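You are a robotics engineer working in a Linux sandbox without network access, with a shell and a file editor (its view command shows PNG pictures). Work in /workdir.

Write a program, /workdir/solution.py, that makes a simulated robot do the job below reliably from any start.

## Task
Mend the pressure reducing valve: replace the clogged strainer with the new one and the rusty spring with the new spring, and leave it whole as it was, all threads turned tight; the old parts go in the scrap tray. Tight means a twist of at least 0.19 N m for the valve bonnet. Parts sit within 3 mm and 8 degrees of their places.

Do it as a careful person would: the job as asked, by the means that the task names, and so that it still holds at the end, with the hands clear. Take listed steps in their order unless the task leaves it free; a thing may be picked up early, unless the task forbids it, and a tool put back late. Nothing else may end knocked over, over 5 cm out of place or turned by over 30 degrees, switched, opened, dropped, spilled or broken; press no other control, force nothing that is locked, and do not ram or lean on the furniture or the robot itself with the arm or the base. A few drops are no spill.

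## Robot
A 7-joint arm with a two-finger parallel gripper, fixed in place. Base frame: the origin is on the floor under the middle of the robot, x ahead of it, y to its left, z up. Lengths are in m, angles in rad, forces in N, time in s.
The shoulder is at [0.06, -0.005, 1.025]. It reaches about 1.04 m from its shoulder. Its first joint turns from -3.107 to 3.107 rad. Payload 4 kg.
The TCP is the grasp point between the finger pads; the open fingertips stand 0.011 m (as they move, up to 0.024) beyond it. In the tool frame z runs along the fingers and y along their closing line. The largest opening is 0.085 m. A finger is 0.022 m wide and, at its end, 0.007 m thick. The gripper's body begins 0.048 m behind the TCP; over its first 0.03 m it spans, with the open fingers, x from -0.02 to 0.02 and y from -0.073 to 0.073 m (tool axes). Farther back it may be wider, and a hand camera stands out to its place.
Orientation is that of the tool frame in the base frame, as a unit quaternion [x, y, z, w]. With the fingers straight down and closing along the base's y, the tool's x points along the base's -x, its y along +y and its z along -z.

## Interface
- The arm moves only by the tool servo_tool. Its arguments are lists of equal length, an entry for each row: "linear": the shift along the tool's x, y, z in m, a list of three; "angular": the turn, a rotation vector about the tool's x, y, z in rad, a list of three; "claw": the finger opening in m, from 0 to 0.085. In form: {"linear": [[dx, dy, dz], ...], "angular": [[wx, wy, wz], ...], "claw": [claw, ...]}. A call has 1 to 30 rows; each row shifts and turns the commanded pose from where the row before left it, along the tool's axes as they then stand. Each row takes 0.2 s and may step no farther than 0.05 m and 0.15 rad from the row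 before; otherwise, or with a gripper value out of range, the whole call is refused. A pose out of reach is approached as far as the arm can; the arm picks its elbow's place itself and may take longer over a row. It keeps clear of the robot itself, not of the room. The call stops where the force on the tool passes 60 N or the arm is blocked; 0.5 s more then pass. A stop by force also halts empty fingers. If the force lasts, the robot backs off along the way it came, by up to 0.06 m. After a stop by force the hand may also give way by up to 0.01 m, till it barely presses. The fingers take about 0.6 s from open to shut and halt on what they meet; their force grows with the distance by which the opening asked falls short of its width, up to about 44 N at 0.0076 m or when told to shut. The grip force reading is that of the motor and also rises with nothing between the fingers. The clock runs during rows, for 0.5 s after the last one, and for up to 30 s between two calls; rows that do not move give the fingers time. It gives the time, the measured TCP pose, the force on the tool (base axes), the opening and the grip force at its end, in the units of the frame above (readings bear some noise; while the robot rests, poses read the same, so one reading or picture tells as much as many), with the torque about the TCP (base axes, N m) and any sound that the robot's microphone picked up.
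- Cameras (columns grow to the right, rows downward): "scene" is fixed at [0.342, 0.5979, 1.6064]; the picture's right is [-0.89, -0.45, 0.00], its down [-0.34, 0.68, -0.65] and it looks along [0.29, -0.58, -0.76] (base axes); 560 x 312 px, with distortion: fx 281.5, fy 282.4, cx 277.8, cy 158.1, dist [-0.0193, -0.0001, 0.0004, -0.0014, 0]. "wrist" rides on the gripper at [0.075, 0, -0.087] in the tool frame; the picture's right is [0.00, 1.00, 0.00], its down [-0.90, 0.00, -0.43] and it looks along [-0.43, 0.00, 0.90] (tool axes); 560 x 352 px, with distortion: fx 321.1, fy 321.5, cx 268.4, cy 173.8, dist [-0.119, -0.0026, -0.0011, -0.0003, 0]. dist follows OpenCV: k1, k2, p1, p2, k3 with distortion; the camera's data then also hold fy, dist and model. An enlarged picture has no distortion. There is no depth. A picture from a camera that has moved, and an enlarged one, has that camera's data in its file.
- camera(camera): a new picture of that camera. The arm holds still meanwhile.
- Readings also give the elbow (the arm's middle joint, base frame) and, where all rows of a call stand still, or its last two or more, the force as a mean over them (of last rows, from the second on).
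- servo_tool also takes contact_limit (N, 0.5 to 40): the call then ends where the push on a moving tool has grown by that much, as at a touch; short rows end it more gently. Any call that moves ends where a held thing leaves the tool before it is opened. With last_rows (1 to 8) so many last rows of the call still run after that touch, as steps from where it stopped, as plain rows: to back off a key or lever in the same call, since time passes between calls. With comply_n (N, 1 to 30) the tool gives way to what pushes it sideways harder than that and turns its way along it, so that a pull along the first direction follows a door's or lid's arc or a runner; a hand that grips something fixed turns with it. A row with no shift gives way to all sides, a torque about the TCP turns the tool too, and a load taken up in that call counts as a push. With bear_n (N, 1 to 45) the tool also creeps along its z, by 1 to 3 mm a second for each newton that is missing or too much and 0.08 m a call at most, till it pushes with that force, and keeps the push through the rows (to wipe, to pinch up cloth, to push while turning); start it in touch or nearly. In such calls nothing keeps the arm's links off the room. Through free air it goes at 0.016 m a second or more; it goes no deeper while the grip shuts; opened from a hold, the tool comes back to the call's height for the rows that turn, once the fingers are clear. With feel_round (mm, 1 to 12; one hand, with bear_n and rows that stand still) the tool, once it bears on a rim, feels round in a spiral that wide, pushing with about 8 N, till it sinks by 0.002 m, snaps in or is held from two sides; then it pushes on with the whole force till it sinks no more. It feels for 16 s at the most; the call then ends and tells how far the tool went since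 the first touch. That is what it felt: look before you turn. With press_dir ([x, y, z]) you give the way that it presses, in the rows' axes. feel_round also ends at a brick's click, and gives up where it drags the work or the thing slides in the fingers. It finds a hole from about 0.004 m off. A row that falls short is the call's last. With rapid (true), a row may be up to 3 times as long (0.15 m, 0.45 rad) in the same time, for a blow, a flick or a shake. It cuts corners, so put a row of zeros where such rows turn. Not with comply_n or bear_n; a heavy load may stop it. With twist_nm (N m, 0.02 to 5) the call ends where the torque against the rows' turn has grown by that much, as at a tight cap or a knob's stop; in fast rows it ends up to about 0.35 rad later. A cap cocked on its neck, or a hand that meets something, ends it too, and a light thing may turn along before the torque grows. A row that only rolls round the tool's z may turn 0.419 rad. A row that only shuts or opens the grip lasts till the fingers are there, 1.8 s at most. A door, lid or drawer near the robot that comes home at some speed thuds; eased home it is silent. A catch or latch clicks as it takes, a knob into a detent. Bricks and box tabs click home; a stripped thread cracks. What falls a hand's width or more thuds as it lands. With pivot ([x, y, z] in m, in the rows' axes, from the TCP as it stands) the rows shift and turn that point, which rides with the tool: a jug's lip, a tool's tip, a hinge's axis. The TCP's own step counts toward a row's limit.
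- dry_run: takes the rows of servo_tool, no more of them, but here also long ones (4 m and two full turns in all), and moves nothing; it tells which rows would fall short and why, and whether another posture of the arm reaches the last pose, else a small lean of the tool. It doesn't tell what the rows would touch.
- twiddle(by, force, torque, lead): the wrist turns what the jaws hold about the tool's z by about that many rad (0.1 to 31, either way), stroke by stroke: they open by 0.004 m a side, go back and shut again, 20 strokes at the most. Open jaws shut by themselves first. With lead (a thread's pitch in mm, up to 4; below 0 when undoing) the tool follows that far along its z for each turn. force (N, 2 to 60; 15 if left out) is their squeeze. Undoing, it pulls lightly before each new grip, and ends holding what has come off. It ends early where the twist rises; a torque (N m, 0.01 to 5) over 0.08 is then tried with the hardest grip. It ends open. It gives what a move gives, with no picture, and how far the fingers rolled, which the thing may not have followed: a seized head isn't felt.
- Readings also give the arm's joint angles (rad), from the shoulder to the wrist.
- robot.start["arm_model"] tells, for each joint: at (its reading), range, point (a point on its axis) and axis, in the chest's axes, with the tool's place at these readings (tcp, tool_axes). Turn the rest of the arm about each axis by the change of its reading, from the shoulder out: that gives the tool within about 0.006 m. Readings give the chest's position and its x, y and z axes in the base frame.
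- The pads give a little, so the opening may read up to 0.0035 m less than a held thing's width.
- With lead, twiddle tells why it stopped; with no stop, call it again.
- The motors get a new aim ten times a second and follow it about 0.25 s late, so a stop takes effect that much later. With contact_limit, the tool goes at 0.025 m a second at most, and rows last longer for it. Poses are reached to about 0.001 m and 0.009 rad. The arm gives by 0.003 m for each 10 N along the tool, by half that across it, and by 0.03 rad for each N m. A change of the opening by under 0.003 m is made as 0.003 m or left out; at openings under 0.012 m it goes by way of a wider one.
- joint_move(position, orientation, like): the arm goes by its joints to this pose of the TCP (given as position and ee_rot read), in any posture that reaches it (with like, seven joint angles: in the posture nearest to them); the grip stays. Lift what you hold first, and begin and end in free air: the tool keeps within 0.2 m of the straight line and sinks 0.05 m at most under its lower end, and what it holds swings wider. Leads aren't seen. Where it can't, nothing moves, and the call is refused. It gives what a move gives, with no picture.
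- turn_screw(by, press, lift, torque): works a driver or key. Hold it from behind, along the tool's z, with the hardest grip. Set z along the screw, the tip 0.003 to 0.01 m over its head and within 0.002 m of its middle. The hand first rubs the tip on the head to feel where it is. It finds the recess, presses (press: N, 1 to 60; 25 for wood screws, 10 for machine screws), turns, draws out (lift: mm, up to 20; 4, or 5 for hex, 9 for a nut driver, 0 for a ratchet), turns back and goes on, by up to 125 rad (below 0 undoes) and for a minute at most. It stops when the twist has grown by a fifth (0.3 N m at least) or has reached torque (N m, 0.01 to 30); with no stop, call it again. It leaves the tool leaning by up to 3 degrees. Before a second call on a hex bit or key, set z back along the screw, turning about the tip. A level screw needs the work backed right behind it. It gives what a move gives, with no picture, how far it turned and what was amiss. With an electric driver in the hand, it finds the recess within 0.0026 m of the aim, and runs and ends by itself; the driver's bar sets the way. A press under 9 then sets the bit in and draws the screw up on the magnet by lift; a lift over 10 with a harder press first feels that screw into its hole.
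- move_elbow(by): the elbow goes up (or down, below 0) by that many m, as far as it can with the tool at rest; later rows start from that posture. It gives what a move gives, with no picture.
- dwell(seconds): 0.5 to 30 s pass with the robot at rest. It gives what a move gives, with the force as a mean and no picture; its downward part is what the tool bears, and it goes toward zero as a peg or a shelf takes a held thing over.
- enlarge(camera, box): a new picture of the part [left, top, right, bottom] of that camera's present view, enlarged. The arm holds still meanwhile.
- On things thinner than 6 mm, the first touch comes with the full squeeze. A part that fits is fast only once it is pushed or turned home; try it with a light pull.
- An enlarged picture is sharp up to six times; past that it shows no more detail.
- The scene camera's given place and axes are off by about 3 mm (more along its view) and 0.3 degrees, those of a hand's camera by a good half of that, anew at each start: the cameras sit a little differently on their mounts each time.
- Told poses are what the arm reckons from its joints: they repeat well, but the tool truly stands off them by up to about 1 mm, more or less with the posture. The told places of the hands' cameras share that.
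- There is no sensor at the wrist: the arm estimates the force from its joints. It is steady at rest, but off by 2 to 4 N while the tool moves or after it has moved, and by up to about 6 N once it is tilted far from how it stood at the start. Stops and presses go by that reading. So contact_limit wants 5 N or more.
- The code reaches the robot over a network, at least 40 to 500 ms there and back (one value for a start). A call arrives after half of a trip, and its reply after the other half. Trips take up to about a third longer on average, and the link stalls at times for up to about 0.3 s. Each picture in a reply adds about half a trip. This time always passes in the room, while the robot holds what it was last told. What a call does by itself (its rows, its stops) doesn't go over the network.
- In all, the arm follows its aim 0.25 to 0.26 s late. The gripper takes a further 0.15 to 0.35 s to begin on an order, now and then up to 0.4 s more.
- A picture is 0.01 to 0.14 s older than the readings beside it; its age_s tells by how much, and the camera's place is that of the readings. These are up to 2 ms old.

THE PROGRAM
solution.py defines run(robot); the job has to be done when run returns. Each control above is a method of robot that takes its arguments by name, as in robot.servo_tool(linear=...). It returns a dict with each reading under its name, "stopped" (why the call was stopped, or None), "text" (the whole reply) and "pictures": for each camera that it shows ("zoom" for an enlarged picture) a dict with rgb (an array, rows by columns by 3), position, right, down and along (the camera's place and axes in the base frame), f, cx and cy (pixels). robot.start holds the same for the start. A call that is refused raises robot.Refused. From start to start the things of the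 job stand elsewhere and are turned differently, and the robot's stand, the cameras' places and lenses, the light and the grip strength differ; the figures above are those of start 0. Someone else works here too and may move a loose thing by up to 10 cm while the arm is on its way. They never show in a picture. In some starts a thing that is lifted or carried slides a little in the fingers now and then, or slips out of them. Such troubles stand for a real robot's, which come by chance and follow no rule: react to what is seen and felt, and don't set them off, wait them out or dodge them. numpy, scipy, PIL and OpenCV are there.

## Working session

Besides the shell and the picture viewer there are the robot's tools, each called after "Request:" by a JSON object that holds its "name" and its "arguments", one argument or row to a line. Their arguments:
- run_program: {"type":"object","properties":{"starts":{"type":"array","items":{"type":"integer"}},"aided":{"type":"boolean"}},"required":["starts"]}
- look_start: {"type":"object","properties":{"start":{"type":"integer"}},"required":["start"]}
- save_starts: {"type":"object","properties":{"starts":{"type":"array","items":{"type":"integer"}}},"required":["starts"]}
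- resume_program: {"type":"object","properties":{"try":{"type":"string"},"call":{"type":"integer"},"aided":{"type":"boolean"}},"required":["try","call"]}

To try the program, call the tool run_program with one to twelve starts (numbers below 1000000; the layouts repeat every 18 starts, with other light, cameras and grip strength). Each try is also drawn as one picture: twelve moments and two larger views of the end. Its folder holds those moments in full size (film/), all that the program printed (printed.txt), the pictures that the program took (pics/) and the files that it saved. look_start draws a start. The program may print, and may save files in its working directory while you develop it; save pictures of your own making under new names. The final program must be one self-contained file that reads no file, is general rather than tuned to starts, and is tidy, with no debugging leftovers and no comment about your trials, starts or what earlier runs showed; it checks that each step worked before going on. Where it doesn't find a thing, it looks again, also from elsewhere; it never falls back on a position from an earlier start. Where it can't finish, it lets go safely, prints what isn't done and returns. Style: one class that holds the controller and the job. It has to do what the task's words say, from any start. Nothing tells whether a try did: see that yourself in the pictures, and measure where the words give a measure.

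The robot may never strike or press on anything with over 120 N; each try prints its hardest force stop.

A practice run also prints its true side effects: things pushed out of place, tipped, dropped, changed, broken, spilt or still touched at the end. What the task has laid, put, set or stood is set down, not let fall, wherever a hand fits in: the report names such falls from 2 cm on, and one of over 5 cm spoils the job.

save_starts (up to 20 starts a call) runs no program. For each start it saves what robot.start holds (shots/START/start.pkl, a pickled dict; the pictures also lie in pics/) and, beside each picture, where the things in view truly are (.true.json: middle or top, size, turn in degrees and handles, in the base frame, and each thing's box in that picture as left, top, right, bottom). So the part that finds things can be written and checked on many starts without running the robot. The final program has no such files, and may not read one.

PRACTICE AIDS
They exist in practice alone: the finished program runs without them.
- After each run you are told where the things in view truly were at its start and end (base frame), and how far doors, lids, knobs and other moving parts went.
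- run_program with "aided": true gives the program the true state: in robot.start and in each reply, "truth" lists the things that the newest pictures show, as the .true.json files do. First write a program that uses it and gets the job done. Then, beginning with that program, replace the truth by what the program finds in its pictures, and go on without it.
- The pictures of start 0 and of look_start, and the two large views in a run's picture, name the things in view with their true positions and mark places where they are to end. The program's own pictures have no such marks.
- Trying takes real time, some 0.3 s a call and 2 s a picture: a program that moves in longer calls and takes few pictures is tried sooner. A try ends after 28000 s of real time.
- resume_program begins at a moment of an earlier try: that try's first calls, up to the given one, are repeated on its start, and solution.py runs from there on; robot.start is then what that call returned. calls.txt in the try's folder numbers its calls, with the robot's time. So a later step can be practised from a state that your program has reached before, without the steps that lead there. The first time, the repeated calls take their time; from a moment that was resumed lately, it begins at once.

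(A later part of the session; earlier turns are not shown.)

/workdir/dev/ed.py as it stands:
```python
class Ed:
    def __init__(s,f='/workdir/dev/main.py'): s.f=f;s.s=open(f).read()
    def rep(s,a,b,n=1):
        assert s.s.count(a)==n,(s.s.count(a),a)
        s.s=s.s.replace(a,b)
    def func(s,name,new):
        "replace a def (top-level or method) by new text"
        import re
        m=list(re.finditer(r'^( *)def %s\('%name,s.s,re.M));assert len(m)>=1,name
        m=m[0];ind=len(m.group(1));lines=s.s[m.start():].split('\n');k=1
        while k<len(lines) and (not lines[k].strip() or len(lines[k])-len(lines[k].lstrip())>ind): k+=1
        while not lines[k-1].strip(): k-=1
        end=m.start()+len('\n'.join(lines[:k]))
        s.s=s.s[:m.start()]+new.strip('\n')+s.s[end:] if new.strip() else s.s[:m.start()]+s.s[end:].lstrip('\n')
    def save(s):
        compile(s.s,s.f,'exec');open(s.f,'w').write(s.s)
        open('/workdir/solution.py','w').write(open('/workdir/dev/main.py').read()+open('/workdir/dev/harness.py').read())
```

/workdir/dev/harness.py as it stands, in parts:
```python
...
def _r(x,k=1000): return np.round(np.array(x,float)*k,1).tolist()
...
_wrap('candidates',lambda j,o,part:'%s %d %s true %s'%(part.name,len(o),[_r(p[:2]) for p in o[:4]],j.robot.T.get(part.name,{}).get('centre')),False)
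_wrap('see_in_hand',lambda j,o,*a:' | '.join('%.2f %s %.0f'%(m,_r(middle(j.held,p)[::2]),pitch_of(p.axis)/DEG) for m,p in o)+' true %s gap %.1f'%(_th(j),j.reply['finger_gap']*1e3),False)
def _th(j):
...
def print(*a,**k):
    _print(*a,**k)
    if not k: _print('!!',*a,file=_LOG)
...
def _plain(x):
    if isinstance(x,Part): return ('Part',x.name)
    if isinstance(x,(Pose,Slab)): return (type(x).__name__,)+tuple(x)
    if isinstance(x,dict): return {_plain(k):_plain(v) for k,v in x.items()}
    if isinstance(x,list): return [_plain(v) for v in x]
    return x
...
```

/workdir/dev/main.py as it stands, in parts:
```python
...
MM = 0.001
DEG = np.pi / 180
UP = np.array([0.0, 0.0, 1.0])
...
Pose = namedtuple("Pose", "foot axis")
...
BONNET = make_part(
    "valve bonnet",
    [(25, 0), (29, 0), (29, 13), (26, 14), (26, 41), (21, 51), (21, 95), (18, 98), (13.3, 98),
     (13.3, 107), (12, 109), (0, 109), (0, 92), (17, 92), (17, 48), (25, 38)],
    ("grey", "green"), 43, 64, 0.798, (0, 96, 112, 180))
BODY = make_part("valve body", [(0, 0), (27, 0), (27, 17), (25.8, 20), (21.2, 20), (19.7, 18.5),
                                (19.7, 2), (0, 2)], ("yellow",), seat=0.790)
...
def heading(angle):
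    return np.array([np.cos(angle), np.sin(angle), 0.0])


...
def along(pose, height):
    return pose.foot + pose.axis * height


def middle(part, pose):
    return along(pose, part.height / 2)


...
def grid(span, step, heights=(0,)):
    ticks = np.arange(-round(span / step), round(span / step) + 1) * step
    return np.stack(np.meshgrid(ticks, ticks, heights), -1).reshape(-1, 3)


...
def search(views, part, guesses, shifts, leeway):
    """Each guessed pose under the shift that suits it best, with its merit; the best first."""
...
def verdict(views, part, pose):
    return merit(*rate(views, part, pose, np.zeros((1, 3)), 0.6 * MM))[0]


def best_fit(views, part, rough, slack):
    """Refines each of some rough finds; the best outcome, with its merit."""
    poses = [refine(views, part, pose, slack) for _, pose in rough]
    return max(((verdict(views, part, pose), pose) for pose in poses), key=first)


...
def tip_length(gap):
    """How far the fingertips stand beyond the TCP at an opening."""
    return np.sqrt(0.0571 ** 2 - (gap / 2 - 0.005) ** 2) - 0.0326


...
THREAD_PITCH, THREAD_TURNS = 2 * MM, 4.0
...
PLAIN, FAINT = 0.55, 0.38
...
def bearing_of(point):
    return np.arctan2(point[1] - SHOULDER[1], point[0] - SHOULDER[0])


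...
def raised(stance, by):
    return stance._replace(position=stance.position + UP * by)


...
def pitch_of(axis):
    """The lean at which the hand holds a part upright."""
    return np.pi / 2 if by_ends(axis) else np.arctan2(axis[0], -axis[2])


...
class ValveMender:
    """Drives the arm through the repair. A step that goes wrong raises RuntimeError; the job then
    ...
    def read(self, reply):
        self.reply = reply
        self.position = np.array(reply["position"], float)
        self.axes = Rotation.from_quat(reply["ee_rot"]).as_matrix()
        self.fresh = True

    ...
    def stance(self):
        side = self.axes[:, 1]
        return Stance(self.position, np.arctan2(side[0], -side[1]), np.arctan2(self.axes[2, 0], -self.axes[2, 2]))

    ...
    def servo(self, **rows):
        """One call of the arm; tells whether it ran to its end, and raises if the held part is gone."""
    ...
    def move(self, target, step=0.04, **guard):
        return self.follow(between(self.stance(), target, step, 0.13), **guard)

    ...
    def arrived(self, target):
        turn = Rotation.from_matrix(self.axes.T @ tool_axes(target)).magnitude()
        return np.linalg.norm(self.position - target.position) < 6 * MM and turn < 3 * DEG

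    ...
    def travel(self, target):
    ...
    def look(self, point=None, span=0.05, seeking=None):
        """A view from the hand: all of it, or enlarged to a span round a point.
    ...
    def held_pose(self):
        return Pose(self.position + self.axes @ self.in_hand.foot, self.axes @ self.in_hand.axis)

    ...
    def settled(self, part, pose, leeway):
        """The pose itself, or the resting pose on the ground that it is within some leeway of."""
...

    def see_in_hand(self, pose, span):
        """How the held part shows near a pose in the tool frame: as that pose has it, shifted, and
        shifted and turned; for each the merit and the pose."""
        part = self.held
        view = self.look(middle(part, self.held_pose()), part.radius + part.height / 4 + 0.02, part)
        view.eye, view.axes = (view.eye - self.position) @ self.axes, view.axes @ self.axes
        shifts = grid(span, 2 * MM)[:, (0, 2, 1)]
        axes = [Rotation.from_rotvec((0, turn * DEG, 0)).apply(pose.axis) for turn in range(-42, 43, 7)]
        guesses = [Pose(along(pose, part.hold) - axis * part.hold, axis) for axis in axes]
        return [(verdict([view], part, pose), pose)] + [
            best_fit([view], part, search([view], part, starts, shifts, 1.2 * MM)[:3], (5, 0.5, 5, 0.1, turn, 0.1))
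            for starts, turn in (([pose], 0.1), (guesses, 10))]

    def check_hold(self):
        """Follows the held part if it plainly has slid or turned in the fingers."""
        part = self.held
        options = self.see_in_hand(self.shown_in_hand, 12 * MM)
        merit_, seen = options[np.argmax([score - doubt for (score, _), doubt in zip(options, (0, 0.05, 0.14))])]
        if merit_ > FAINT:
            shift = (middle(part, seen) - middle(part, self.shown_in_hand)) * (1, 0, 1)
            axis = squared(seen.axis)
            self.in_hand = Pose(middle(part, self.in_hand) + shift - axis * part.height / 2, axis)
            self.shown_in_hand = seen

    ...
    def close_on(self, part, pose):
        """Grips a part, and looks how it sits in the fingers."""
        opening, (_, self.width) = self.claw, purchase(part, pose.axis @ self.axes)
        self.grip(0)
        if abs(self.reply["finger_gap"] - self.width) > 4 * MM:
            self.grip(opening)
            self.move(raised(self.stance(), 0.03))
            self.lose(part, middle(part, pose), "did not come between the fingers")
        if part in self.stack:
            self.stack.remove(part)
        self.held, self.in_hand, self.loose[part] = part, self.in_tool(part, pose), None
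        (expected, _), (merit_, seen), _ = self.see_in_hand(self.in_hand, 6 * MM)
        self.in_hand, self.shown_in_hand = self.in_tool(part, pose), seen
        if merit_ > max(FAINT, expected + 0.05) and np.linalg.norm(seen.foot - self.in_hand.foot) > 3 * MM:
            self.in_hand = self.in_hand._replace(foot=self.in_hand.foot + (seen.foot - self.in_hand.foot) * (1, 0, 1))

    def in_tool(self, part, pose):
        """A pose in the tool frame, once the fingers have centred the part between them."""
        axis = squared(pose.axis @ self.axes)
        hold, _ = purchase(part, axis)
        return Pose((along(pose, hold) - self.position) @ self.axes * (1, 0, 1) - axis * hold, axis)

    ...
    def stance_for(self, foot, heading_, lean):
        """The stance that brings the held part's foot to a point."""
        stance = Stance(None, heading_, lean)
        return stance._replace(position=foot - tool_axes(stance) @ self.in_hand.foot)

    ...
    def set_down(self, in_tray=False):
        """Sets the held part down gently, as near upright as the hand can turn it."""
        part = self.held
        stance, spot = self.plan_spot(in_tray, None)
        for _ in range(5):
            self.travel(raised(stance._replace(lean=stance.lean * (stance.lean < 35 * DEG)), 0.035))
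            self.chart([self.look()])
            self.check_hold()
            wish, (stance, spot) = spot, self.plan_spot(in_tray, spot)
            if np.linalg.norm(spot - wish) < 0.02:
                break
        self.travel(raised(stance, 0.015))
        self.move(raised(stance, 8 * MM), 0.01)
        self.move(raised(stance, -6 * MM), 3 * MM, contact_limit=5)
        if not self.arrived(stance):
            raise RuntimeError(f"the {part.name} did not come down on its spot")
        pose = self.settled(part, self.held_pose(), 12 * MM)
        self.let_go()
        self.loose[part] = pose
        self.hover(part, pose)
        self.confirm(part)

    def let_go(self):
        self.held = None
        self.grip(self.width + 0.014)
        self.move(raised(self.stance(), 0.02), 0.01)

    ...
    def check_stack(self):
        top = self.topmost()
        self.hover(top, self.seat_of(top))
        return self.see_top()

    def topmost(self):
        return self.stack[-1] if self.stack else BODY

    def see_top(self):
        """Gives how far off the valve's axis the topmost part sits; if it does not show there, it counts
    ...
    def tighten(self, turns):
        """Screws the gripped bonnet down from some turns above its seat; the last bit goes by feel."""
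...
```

```bash
cd /workdir/dev; python - <<'EOF'
from ed import Ed
e=Ed()
e.func('see_in_hand','''    def see_in_hand(self, pose, span):
        """How the held part shows near a pose in the tool frame: as that pose has it, slid along the
        fingers, and shifted and turned between them; for each the merit and the pose."""
        part = self.held
        view = self.look(middle(part, self.held_pose()), part.radius + part.height / 4 + 0.02, part)
        view.eye, view.axes = (view.eye - self.position) @ self.axes, view.axes @ self.axes
        shifts = grid(span, 2 * MM)[:, (0, 2, 1)]
        axes = [Rotation.from_rotvec((0, turn * DEG, 0)).apply(pose.axis) for turn in range(-42, 43, 7)]
        guesses = [Pose(along(pose, part.hold) - axis * part.hold, axis) for axis in axes]
        slid = search([view], part, [pose], shifts[shifts[:, 0] == 0], 1.2 * MM)
        turned = search([view], part, guesses, shifts, 1.2 * MM)[:3]
        return [(verdict([view], part, pose), pose),
                best_fit([view], part, slid, (0.3, 0.5, 5, 0.1, 0.1, 0.1)),
                best_fit([view], part, turned, (5, 0.5, 5, 0.1, 10, 0.1))]
''')
e.rep('''        (expected, _), (merit_, seen), _ = self.see_in_hand(self.in_hand, 6 * MM)
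        self.in_hand, self.shown_in_hand = self.in_tool(part, pose), seen
        if merit_ > max(FAINT, expected + 0.05) and np.linalg.norm(seen.foot - self.in_hand.foot) > 3 * MM:
            self.in_hand = self.in_hand._replace(foot=self.in_hand.foot + (seen.foot - self.in_hand.foot) * (1, 0, 1))
''','''        _, self.shown_in_hand = self.see_in_hand(self.in_hand, 0)[1]
        self.in_hand = self.in_tool(part, pose)
''')
e.rep("zip(options, (0, 0.05, 0.14))","zip(options, (0, 0.04, 0.14))")
e.rep('''        self.travel(raised(stance, 0.015))
        self.move(raised(stance, 8 * MM), 0.01)
        self.move(raised(stance, -6 * MM), 3 * MM, contact_limit=5)
        if not self.arrived(stance):
''','''        self.travel(raised(stance, 0.015))
        self.move(raised(stance, 0.012), 0.01)
        self.move(raised(stance, -0.01), 3 * MM, contact_limit=5)
        if np.linalg.norm(self.position - stance.position) > 0.012:
''')
e.rep("self.settled(part, self.held_pose(), 12 * MM)","self.settled(part, self.held_pose(), 0.014)")
e.func('put_in','''    def probe(self, aim, depth):
        """Lowers the held part from over a point till it bears; gives how deep it went."""
        self.check_hold()
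        bearing, lean = bearing_of(self.valve), pitch_of(self.in_hand.axis)
        if abs(lean) > 10 * DEG:
            raise RuntimeError(f"the {self.held.name} has tipped in the fingers")
        self.move(self.stance_for(aim + UP * 4 * MM, bearing, lean), 8 * MM)
        self.move(self.stance_for(aim - UP * (depth + 4 * MM), bearing, lean), 4 * MM, contact_limit=6)
        return aim[2] - self.held_pose().foot[2]

    def put_in(self, part):
        """Lowers the held part onto its seat. If it catches, it is tried round the deepest place so far."""
        top, bearing = self.topmost(), bearing_of(self.valve)
        entry = top.seat + top.height
        aside = np.array([*self.valve, entry + 0.018]) - heading(bearing) * (part.radius + top.radius)
        self.travel(self.stance_for(aside, bearing, 0.0))
        off = self.see_top() * (part is not BONNET)
        aims = [np.array([*self.valve, entry]) + off * (1 - 0.8 * MM / max(np.linalg.norm(off), 0.8 * MM))]
        depth = entry - part.seat - THREAD_TURNS * THREAD_PITCH * (part is BONNET)
        deepest, enough = -np.inf, depth - (2.2 if part is BONNET else 4.5) * MM
        self.move(self.stance_for(aims[0] + UP * 0.012, bearing, 0.0), 0.015)
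        while True:
            aim = aims.pop(0)
            sunk = self.probe(aim, depth)
            fingers_down = self.position[2] - tip_length(part.width) < BODY.seat + BODY.height + 2.5 * MM
            if sunk > (4 * MM if fingers_down else enough):
                break
            self.move(raised(self.stance(), sunk + 0.01), 8 * MM)
            if sunk > deepest + 2 * MM:
                aims, deepest = [aim + heading(bearing + k * np.pi / 2) * 1.7 * MM for k in (0, 2, 1, 3)], sunk
            if not aims:
                raise RuntimeError(f"the {part.name} does not go onto its seat")
        del self.loose[part]
        self.stack.append(part)
        if part is BONNET:
            self.held = None
            self.tighten(THREAD_TURNS)
        else:
            self.let_go()
            self.check_stack()
''')
e.save()
h=open('harness.py').read()
h=h.replace("    if isinstance(x,list): return [_plain(v) for v in x]","    if isinstance(x,(list,set)): return [_plain(v) for v in x]")
h+='''
DROP=0.0
_RNG=[]
_follow2=ValveMender.follow
def _dr(j,way,**k):
    if not _RNG: _RNG.append(np.random.default_rng(int(abs(j.robot.start['position'][0]*1e4+j.robot.start['position'][1]*1e5))+SEED))
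    g=_RNG[0]
    if j.held and not k and len(way)>1 and len(_RNG)<=MAXDROP and g.random()<DROP:
        n=int(g.integers(1,len(way)+1));_follow2(j,way[:n])
        if j.held:
            _RNG.append(0);p=j.held_pose()
            print('INJECTED drop of',j.held.name,'at',_r(p.foot-[*j.valve,0.74]))
            j.robot.servo_tool(linear=[[0,0,0]],angular=[[0,0,0]],claw=[min(.085,j.width+0.006)])
            j.servo(linear=[[0,0,0]]*5,angular=[[0,0,0]]*5,claw=[0.0]*5)
            return _follow2(j,way[n:])
    return _follow2(j,way,**k)
ValveMender.follow=_dr
SEED=0;MAXDROP=3
'''
open('harness.py','w').write(h.replace('DROP=0.0','DROP=0.1'))
Ed().save()
EOF
```

```text
(no output)
```

Request:
{"name": "run_program", "arguments": {
  "starts": [1,9,10,11,12,14],
  "aided": true
}}

```text
start 1: the program ran to its end; ended at 762 s after 289 calls; force stops 0; side effects: none; picture: runs/029_start1/film.png
truly, at the start (base frame, m): new strainer middle [0.406, 0.041, 0.774], turned -30.0 degrees; new spring middle [0.447, 0.125, 0.752], turned -3.0 degrees; valve bonnet middle [0.515, -0.21, 0.853], turned -90.0 degrees; scrap top [0.517, 0.223, 0.744], turned -95.0 degrees; spares board middle [0.52, 0.018, 0.748], turned -86.0 degrees
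truly, at the end (base frame, m): new strainer middle [0.516, -0.211, 0.809], turned -61.0 degrees; valve cartridge middle [0.475, -0.263, 0.775], turned -93.0 degrees; new spring middle [0.447, 0.125, 0.752], turned -3.0 degrees; spring plate middle [0.648, -0.318, 0.751], turned -93.0 degrees; valve bonnet middle [0.645, -0.232, 0.766], turned -106.0 degrees; clogged strainer middle [0.49, 0.202, 0.761], turned -40.0 degrees; rusty spring middle [0.54, 0.197, 0.764], turned -43.0 degrees; scrap top [0.517, 0.223, 0.744], turned -95.0 degrees; spares board middle [0.52, 0.018, 0.748], turned -86.0 degrees; reducing valve stand middle [0.515, -0.21, 0.775], turned -90.0 degrees; reducing valve leaflet middle [0.819, 0.083, 0.873], turned -84.0 degrees
INJECTED drop of valve bonnet at [47.5, -6.0, 162.7]
156 s: the valve bonnet slipped out of the fingers
333 s: the valve cartridge is not where it was
INJECTED drop of valve cartridge at [-40.9, -52.6, 83.0]
402 s: the valve cartridge slipped out of the fingers
475 s: the valve cartridge lies where the fingers cannot get at it
544 s: the valve cartridge lies where the fingers cannot get at it
614 s: the valve cartridge lies where the fingers cannot get at it
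686 s: the valve cartridge lies where the fingers cannot get at it
756 s: the valve cartridge lies where the fingers cannot get at it
Not done: the valve cartridge is not in the valve; the new spring is not in the valve; the spring plate is not in the valve; the valve bonnet is not in the valve; the bonnet is not tightened

start 9: the program ran to its end; ended at 1483 s after 266 calls; force stops 0; side effects: none; picture: runs/029_start9/film.png
truly, at the start (base frame, m): new strainer middle [0.507, 0.09, 0.774], turned -3.0 degrees; new spring middle [0.533, -0.055, 0.777], turned -152.0 degrees; valve bonnet middle [0.615, -0.21, 0.853], turned -90.0 degrees; scrap top [0.63, 0.254, 0.744], turned -74.0 degrees
truly, at the end (base frame, m): new strainer middle [0.507, 0.09, 0.774], turned -3.0 degrees; valve cartridge middle [0.615, -0.208, 0.822], turned -90.0 degrees; new spring middle [0.533, -0.055, 0.777], turned -152.0 degrees; spring plate middle [0.615, -0.206, 0.877], turned -89.0 degrees; valve bonnet middle [0.541, -0.657, 0.766], turned 94.0 degrees; clogged strainer middle [0.615, -0.209, 0.809], turned -90.0 degrees; rusty spring middle [0.615, -0.207, 0.855], turned -91.0 degrees; scrap top [0.63, 0.254, 0.744], turned -74.0 degrees; spares board middle [0.627, 0.03, 0.748], turned -89.0 degrees
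INJECTED drop of valve bonnet at [-0.4, -29.1, 162.7]
147 s: the valve bonnet slipped out of the fingers
369 s: the valve bonnet does not sit in the valve
590 s: the valve bonnet does not sit in the valve
810 s: the valve bonnet does not sit in the valve
1034 s: the valve bonnet does not sit in the valve
1256 s: the valve bonnet does not sit in the valve
1480 s: the valve bonnet does not sit in the valve
Not done: the new strainer is not in the valve; the new spring is not in the valve; the valve bonnet is not in the valve; the rusty spring is not in the scrap tray; the clogged strainer is not in the scrap tray; the bonnet is not tightened

start 10: the program ran to its end; ended at 575 s after 307 calls; force stops 0; side effects: none; picture: runs/029_start10/film.png
truly, at the start (base frame, m): new strainer middle [0.48, 0.047, 0.774], turned 105.0 degrees; new spring middle [0.423, -0.002, 0.777], turned 116.0 degrees; valve bonnet middle [0.515, -0.21, 0.853], turned -90.0 degrees; scrap top [0.503, 0.259, 0.744], turned -89.0 degrees; scrap tray middle [0.503, 0.259, 0.755], turned -89.0 degrees; spares board middle [0.527, 0.039, 0.748], turned -85.0 degrees
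truly, at the end (base frame, m): new strainer middle [0.515, -0.21, 0.809], turned 73.0 degrees; valve cartridge middle [0.515, -0.21, 0.822], turned 59.0 degrees; new spring middle [0.515, -0.211, 0.855], turned 91.0 degrees; spring plate middle [0.621, -0.1, 0.753], turned 57.0 degrees; valve bonnet middle [0.649, -0.281, 0.794], turned -155.0 degrees; clogged strainer middle [0.465, 0.234, 0.761], turned -34.0 degrees; rusty spring middle [0.516, 0.239, 0.764], turned -38.0 degrees; scrap top [0.503, 0.259, 0.744], turned -89.0 degrees; spares board middle [0.527, 0.039, 0.748], turned -85.0 degrees; reducing valve leaflet middle [0.792, 0.031, 0.873], turned -91.0 degrees; reducing valve stand middle [0.515, -0.21, 0.775], turned -90.0 degrees
INJECTED drop of spring plate at [0.7, -18.2, 145.2]
184 s: the spring plate slipped out of the fingers
INJECTED drop of valve cartridge at [1.8, -173.1, 19.6]
341 s: the valve cartridge slipped out of the fingers
536 s: there is no free spot for the spring plate
536 s: there is no free spot for the spring plate
536 s: there is no free spot for the spring plate
536 s: there is no free spot for the spring plate
536 s: there is no free spot for the spring plate
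536 s: there is no free spot for the spring plate
536 s: there is no free spot for the spring plate
536 s: there is no free spot for the spring plate
Not done: the spring plate is not in the valve; the valve bonnet is not in the valve; the bonnet is not tightened

start 11: the program ran to its end; ended at 531 s after 274 calls; force stops 0; side effects: none; picture: runs/029_start11/film.png
truly, at the start (base frame, m): new strainer middle [0.571, 0.144, 0.774], turned -97.0 degrees; new spring middle [0.629, 0.006, 0.777], turned 163.0 degrees; valve bonnet middle [0.665, -0.16, 0.853], turned -90.0 degrees; scrap top [0.671, 0.312, 0.744], turned -87.0 degrees
truly, at the end (base frame, m): new strainer middle [0.666, -0.16, 0.809], turned -124.0 degrees; valve cartridge middle [0.666, -0.16, 0.822], turned -90.0 degrees; new spring middle [0.667, -0.16, 0.855], turned 147.0 degrees; spring plate middle [0.578, -0.323, 0.751], turned -129.0 degrees; valve bonnet middle [0.665, -0.334, 0.794], turned -169.0 degrees; clogged strainer middle [0.621, 0.294, 0.761], turned 27.0 degrees; rusty spring middle [0.664, 0.294, 0.764], turned -49.0 degrees; scrap top [0.671, 0.312, 0.744], turned -87.0 degrees; spares board middle [0.686, 0.083, 0.748], turned -91.0 degrees; reducing valve stand middle [0.665, -0.16, 0.775], turned -90.0 degrees
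INJECTED drop of spring plate at [-47.1, -271.3, 35.4]
193 s: the spring plate slipped out of the fingers
INJECTED drop of clogged strainer at [-6.0, 46.5, 85.0]
293 s: the clogged strainer slipped out of the fingers
488 s: there is no free spot for the spring plate
488 s: there is no free spot for the spring plate
488 s: there is no free spot for the spring plate
488 s: there is no free spot for the spring plate
488 s: there is no free spot for the spring plate
488 s: there is no free spot for the spring plate
488 s: there is no free spot for the spring plate
488 s: there is no free spot for the spring plate
Not done: the spring plate is not in the valve; the valve bonnet is not in the valve; the bonnet is not tightened

start 12: the program ran to its end; ended at 865 s after 448 calls; force stops 0; side effects: rv cartridge on the floor; picture: runs/029_start12/film.png
truly, at the start (base frame, m): new strainer middle [0.581, 0.049, 0.774], turned 119.0 degrees; new spring middle [0.551, -0.058, 0.777], turned -95.0 degrees; valve bonnet middle [0.615, -0.26, 0.853], turned -90.0 degrees; scrap top [0.635, 0.218, 0.744], turned -87.0 degrees
truly, at the end (base frame, m): new strainer middle [0.615, -0.259, 0.809], turned 89.0 degrees; valve cartridge middle [0.518, -0.06, 0.02], turned -7.0 degrees; new spring middle [0.729, -0.178, 0.76], turned -98.0 degrees; spring plate middle [0.728, -0.233, 0.751], turned -84.0 degrees; valve bonnet middle [0.61, -0.434, 0.794], turned -167.0 degrees; clogged strainer middle [0.667, 0.194, 0.761], turned -47.0 degrees; rusty spring middle [0.616, 0.195, 0.764], turned -46.0 degrees; scrap top [0.635, 0.218, 0.744], turned -87.0 degrees; spares board middle [0.634, -0.025, 0.748], turned -95.0 degrees
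INJECTED drop of valve cartridge at [-16.5, 24.4, 100.8]
281 s: the valve cartridge slipped out of the fingers
344 s: the valve cartridge did not come between the fingers
394 s: the new spring is not where it was
INJECTED drop of new spring at [-7.0, 182.4, 37.4]
437 s: the new spring slipped out of the fingers
477 s: the valve cartridge does not sit in the valve
552 s: the valve cartridge did not come between the fingers
612 s: the valve cartridge did not come between the fingers
672 s: the valve cartridge did not come between the fingers
730 s: the valve cartridge does not sit in the valve
802 s: the valve cartridge did not come between the fingers
861 s: the valve cartridge did not come between the fingers
Not done: the valve cartridge is not in the valve; the new spring is not in the valve; the spring plate is not in the valve; the valve bonnet is not in the valve; the bonnet is not tightened

start 14: the program ran to its end; ended at 479 s after 243 calls; force stops 0; side effects: none; picture: runs/029_start14/film.png
truly, at the start (base frame, m): new strainer middle [0.583, 0.071, 0.774], turned 5.0 degrees; new spring middle [0.634, 0.013, 0.777], turned -86.0 degrees; valve bonnet middle [0.665, -0.16, 0.853], turned -90.0 degrees; scrap top [0.658, 0.312, 0.744], turned -58.0 degrees
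truly, at the end (base frame, m): new strainer middle [0.665, -0.16, 0.809], turned -16.0 degrees; valve cartridge middle [0.666, -0.16, 0.822], turned -90.0 degrees; new spring middle [0.667, -0.16, 0.855], turned -102.0 degrees; spring plate middle [0.718, -0.025, 0.751], turned 17.0 degrees; valve bonnet middle [0.648, -0.331, 0.794], turned -171.0 degrees; clogged strainer middle [0.672, 0.293, 0.761], turned -48.0 degrees; rusty spring middle [0.627, 0.269, 0.764], turned -46.0 degrees; scrap top [0.658, 0.312, 0.744], turned -58.0 degrees; spares board middle [0.686, 0.079, 0.748], turned -91.0 degrees; reducing valve stand middle [0.665, -0.16, 0.775], turned -90.0 degrees
INJECTED drop of spring plate at [-26.7, 7.1, 153.3]
374 s: the spring plate slipped out of the fingers
433 s: there is no free spot for the spring plate
433 s: there is no free spot for the spring plate
433 s: there is no free spot for the spring plate
433 s: there is no free spot for the spring plate
433 s: there is no free spot for the spring plate
433 s: there is no free spot for the spring plate
433 s: there is no free spot for the spring plate
433 s: there is no free spot for the spring plate
Not done: the spring plate is not in the valve; the valve bonnet is not in the valve; the bonnet is not tightened
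```

```bash
cd /workdir/runs; f(){ awk "/$2/{f=1} f" $1/log.txt | grep -v "survey\|see_in_hand" | cut -c1-175 | head -$3; echo; }; f 029_start9 INJECTED 22; f 029_start14 INJECTED 16;  f 029_start1 "is not where" 3 >/dev/null; grep -B4 "is not where" 029_start1/log.txt | cut -c1-175;  f 029_start1 "drop of valve cart" 10
```

```text
!! INJECTED drop of valve bonnet at [-0.4, -29.1, 162.7]
!! 147 s: the valve bonnet slipped out of the fingers
#66 t147 recover
#77 t168 find valve bonnet
  #77 candidates: valve bonnet 20 [[603.0, -228.0], [603.0, -180.0], [622.0, -205.0], [601.0, -278.0]] true [0.541, -0.657, 0.766] cpu 118
  #81 inspect: valve bonnet near [616.2, -209.3] 0.49 at [616.3, -208.9, 852.5] tilt 0 err [75.3, 448.1, 86.5] truetilt 96 cpu 29
  #85 inspect: valve bonnet near [603.0, -228.0] 0.44 at [616.4, -205.4, 802.5] tilt 0 err [75.4, 451.6, 36.5] truetilt 96 cpu 34
  #89 inspect: valve bonnet near [603.0, -180.0] 0.46 at [614.0, -209.2, 802.5] tilt 0 err [73.0, 447.8, 36.5] truetilt 96 cpu 33
  #93 inspect: valve bonnet near [622.0, -205.0] 0.51 at [616.9, -208.5, 852.5] tilt 0 err [75.9, 448.5, 86.5] truetilt 96 cpu 30
  #97 inspect: valve bonnet near [601.0, -278.0] 0.26 at [607.0, -255.3, 773.1] tilt 96 err [66.0, 401.7, 7.1] truetilt 96 cpu 38
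#97 t338 remove valve bonnet
  #99 watch: valve bonnet 0.38 at [624.4, -209.7, 852.5] tilt 0 err [83.4, 447.3, 86.5] truetilt 96
!! 369 s: the valve bonnet does not sit in the valve
#99 t369 recover
#110 t389 find valve bonnet
  #110 candidates: valve bonnet 19 [[603.0, -228.0], [603.0, -168.0], [620.0, -210.0], [601.0, -278.0]] true [0.541, -0.657, 0.766] cpu 107
  #114 inspect: valve bonnet near [616.2, -209.3] 0.48 at [615.6, -209.9, 852.5] tilt 0 err [74.6, 447.1, 86.5] truetilt 96 cpu 29
  #118 inspect: valve bonnet near [603.0, -228.0] 0.44 at [616.2, -205.9, 802.5] tilt 0 err [75.2, 451.1, 36.5] truetilt 96 cpu 36
  #122 inspect: valve bonnet near [603.0, -168.0] 0.36 at [618.8, -206.6, 802.5] tilt 0 err [77.8, 450.4, 36.5] truetilt 96 cpu 33
  #126 inspect: valve bonnet near [620.0, -210.0] 0.48 at [616.4, -208.7, 852.5] tilt 0 err [75.4, 448.3, 86.5] truetilt 96 cpu 30
  #130 inspect: valve bonnet near [601.0, -278.0] 0.28 at [583.4, -261.6, 773.1] tilt 96 err [42.4, 395.4, 7.1] truetilt 96 cpu 36
#130 t558 remove valve bonnet

!! INJECTED drop of spring plate at [-26.7, 7.1, 153.3]
!! 374 s: the spring plate slipped out of the fingers
#210 t374 recover
#221 t397 find spring plate
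  #221 candidates: spring plate 1 [[721.0, -24.0]] true [0.719, -0.025, 0.747]
  #225 inspect: spring plate near [666.0, -158.8] 0.05 at [665.1, -159.4, 877.5] tilt 0 err [-53.9, -134.4, 130.5] truetilt 180 cpu 7
  #229 inspect: spring plate near [721.0, -24.0] 0.85 at [719.4, -23.6, 751.5] tilt 180 err [0.4, 1.4, 4.5] truetilt 180
#229 t417 install spring plate
  #229 plan_grasp: turn -90 lean 0 depth 6.0 open 47
  #232 watch: spring plate 0.90 at [720.1, -24.8, 751.5] tilt 180 err [1.1, 0.2, 4.5] truetilt 180
  #234 watch: spring plate 0.88 at [720.0, -25.3, 751.5] tilt 180 err [1.0, -0.3, 4.5] truetilt 180
!! 433 s: there is no free spot for the spring plate
#238 t433 recover
!! 433 s: there is no free spot for the spring plate
#238 t433 recover
!! 433 s: there is no free spot for the spring plate

#164 t328 install valve cartridge
  #164 plan_grasp: turn 0 lean -0 depth 6.0 open 59
  #167 watch: valve cartridge 0.86 at [516.7, -382.6, 767.0] tilt 0 err [0.7, 0.4, 0.0] truetilt 0
  #169 watch: valve cartridge 0.01 at [506.5, -393.8, 767.0] tilt 0 err [37.5, 28.2, 0.0] truetilt 0
!! 333 s: the valve cartridge is not where it was
!! INJECTED drop of valve cartridge at [-40.9, -52.6, 83.0]
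!! 402 s: the valve cartridge slipped out of the fingers
#196 t402 recover
#207 t425 find valve cartridge
  #207 candidates: valve cartridge 21 [[598.0, -207.0], [477.0, -263.0], [420.0, -57.0], [466.0, -204.0]] true [0.475, -0.263, 0.775] cpu 24
  #211 inspect: valve cartridge near [598.0, -207.0] 0.16 at [594.7, -215.5, 759.4] tilt 78 err [119.7, 47.5, -15.6] truetilt 0 cpu 16
  #215 inspect: valve cartridge near [475.9, -263.1] 0.87 at [475.9, -263.0, 775.0] tilt 0 err [0.9, -0.0, 0.0] truetilt 0
#215 t475 install valve cartridge
!! 475 s: the valve cartridge lies where the fingers cannot get at it
#215 t475 recover
```

```bash
cd /workdir/runs; f(){ awk "/$2/{f=1} f" $1/log.txt | grep -v "survey\|see_in_hand" | cut -c1-175 | head -$3; echo; }; f 029_start12 INJECTED 40; for s in 10 11; do grep -B6 -m1 "no free spot" 029_start$s/log.txt | cut -c1-175; done
```

```text
!! INJECTED drop of valve cartridge at [-16.5, 24.4, 100.8]
!! 281 s: the valve cartridge slipped out of the fingers
#168 t281 recover
#179 t302 find valve cartridge
  #179 candidates: valve cartridge 17 [[635.0, -96.0], [604.0, -94.0], [562.0, -260.0], [575.0, -297.0]] true [0.518, -0.06, 0.02] cpu 23
  #183 inspect: valve cartridge near [614.5, -261.3] 0.59 at [619.2, -262.8, 822.0] tilt 0 err [101.2, -202.8, 802.0] truetilt 78
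#183 t331 move_aside valve cartridge
  #183 plan_grasp: turn 0 lean 0 depth 3.0 open 59
  #186 watch: valve cartridge 0.58 at [624.5, -263.3, 822.0] tilt 0 err [106.5, -203.3, 802.0] truetilt 78
  #186 plan_grasp: turn 0 lean 0 depth 3.0 open 59
  #189 watch: valve cartridge 0.50 at [624.9, -262.8, 822.0] tilt 0 err [106.9, -202.8, 802.0] truetilt 78
  #191 watch: valve cartridge 0.56 at [625.6, -262.9, 822.0] tilt 0 err [107.6, -202.9, 802.0] truetilt 78
!! 344 s: the valve cartridge did not come between the fingers
#195 t344 recover
#206 t364 find valve cartridge
  #206 candidates: valve cartridge 18 [[632.0, -96.0], [595.0, -94.0], [575.0, -299.0], [562.0, -260.0]] true [0.518, -0.06, 0.02] cpu 20
  #210 inspect: valve cartridge near [614.5, -261.3] 0.57 at [616.7, -262.1, 822.0] tilt 0 err [98.7, -202.1, 802.0] truetilt 78
#210 t391 install new spring
  #210 plan_grasp: turn 0 lean -0 depth 6.0 open 44
  #213 watch: new spring 0.00 at [547.9, -45.3, 777.0] tilt 0 err [-59.1, 31.7, -0.0] truetilt 0
!! 394 s: the new spring is not where it was
#213 t394 recover
#224 t416 find new spring
  #224 candidates: new spring 11 [[606.0, -77.0], [559.0, -257.0], [551.0, -292.0], [894.0, -298.0]] true [0.607, -0.077, 0.777]
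  #228 inspect: new spring near [606.0, -77.0] 0.74 at [606.2, -78.2, 777.0] tilt 0 err [-0.8, -1.2, 0.0] truetilt 0
#228 t424 install new spring
  #228 plan_grasp: turn 0 lean -0 depth 6.0 open 44
  #231 watch: new spring 0.74 at [606.2, -78.6, 777.0] tilt 0 err [-0.8, -1.6, -0.0] truetilt 0
  #233 watch: new spring 0.74 at [606.7, -78.3, 777.0] tilt 0 err [-0.3, -1.3, -0.0] truetilt 0
!! INJECTED drop of new spring at [-7.0, 182.4, 37.4]
!! 437 s: the new spring slipped out of the fingers
#239 t437 recover
    #240 servo_tool stop: row 2: the held thing left the too F [0.3, -0.3, 0.2] M [-0.22, 0.09, 0.04] z 0.8888 None 
#250 t456 find new spring
  #250 candidates: new spring 12 [[606.0, -79.0], [559.0, -259.0], [557.0, -289.0], [557.0, -233.0]] true [0.608, -0.078, 0.777]
  #254 inspect: new spring near [606.0, -79.0] 0.73 at [606.8, -80.0, 777.0] tilt 0 err [-1.2, -2.0, 0.0] truetilt 0
#254 t465 install new spring
  #254 plan_grasp: turn 0 lean -0 depth 6.0 open 44
  #257 watch: new spring 0.74 at [607.1, -80.0, 777.0] tilt 0 err [-0.9, -2.0, -0.0] truetilt 0
  #259 watch: new spring 0.73 at [607.1, -80.0, 777.0] tilt 0 err [-0.9, -2.0, -0.0] truetilt 0

  #292 watch: spring plate 0.46 at [611.2, -91.6, 752.4] tilt 47 err [-2.8, 1.4, -0.6] truetilt 46
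#292 t526 install spring plate
  #293 plan_grasp: turn -12 lean -12 depth 9.1 open 47
  #296 watch: spring plate 0.46 at [610.9, -91.0, 752.4] tilt 47 err [-3.1, 2.0, -0.6] truetilt 46
  #298 watch: spring plate 0.43 at [610.5, -90.8, 752.4] tilt 47 err [-3.5, 2.2, -0.6] truetilt 46
  #301 see_in_hand: 0.33 [-1.9, 16.7] 35 | 0.32 [-1.9, 16.3] 35 | 0.44 [-0.2, 15.5] 26 true ([1.8, 15.2], 44) gap 27.6
!! 536 s: there is no free spot for the spring plate
  #260 watch: spring plate 0.84 at [556.4, -319.4, 752.4] tilt 47 err [0.4, -0.4, 0.4] truetilt 47
  #262 watch: spring plate 0.85 at [556.3, -319.0, 752.4] tilt 47 err [0.3, 0.0, 0.4] truetilt 47
  #265 see_in_hand: 0.66 [-1.6, 16.8] 34 | 0.72 [-1.6, 16.2] 34 | 0.80 [-0.4, 15.7] 28 true ([-2.1, 16.4], 46) gap 30.8
  #266 plan_spot: [576.0, -326.0] turn 0 lean 34
  #269 see_in_hand: 0.81 [-1.6, 16.2] 34 | 0.86 [-1.5, 15.6] 34 | 0.88 [0.8, 13.5] 30 true ([-1.6, 17.0], 11) gap 30.8
  #269 check_hold: at [575.4, -325.0, 786.4] tilt 0 err [-0.6, 0.0, 0.4] truetilt 11
!! 488 s: there is no free spot for the spring plate
```

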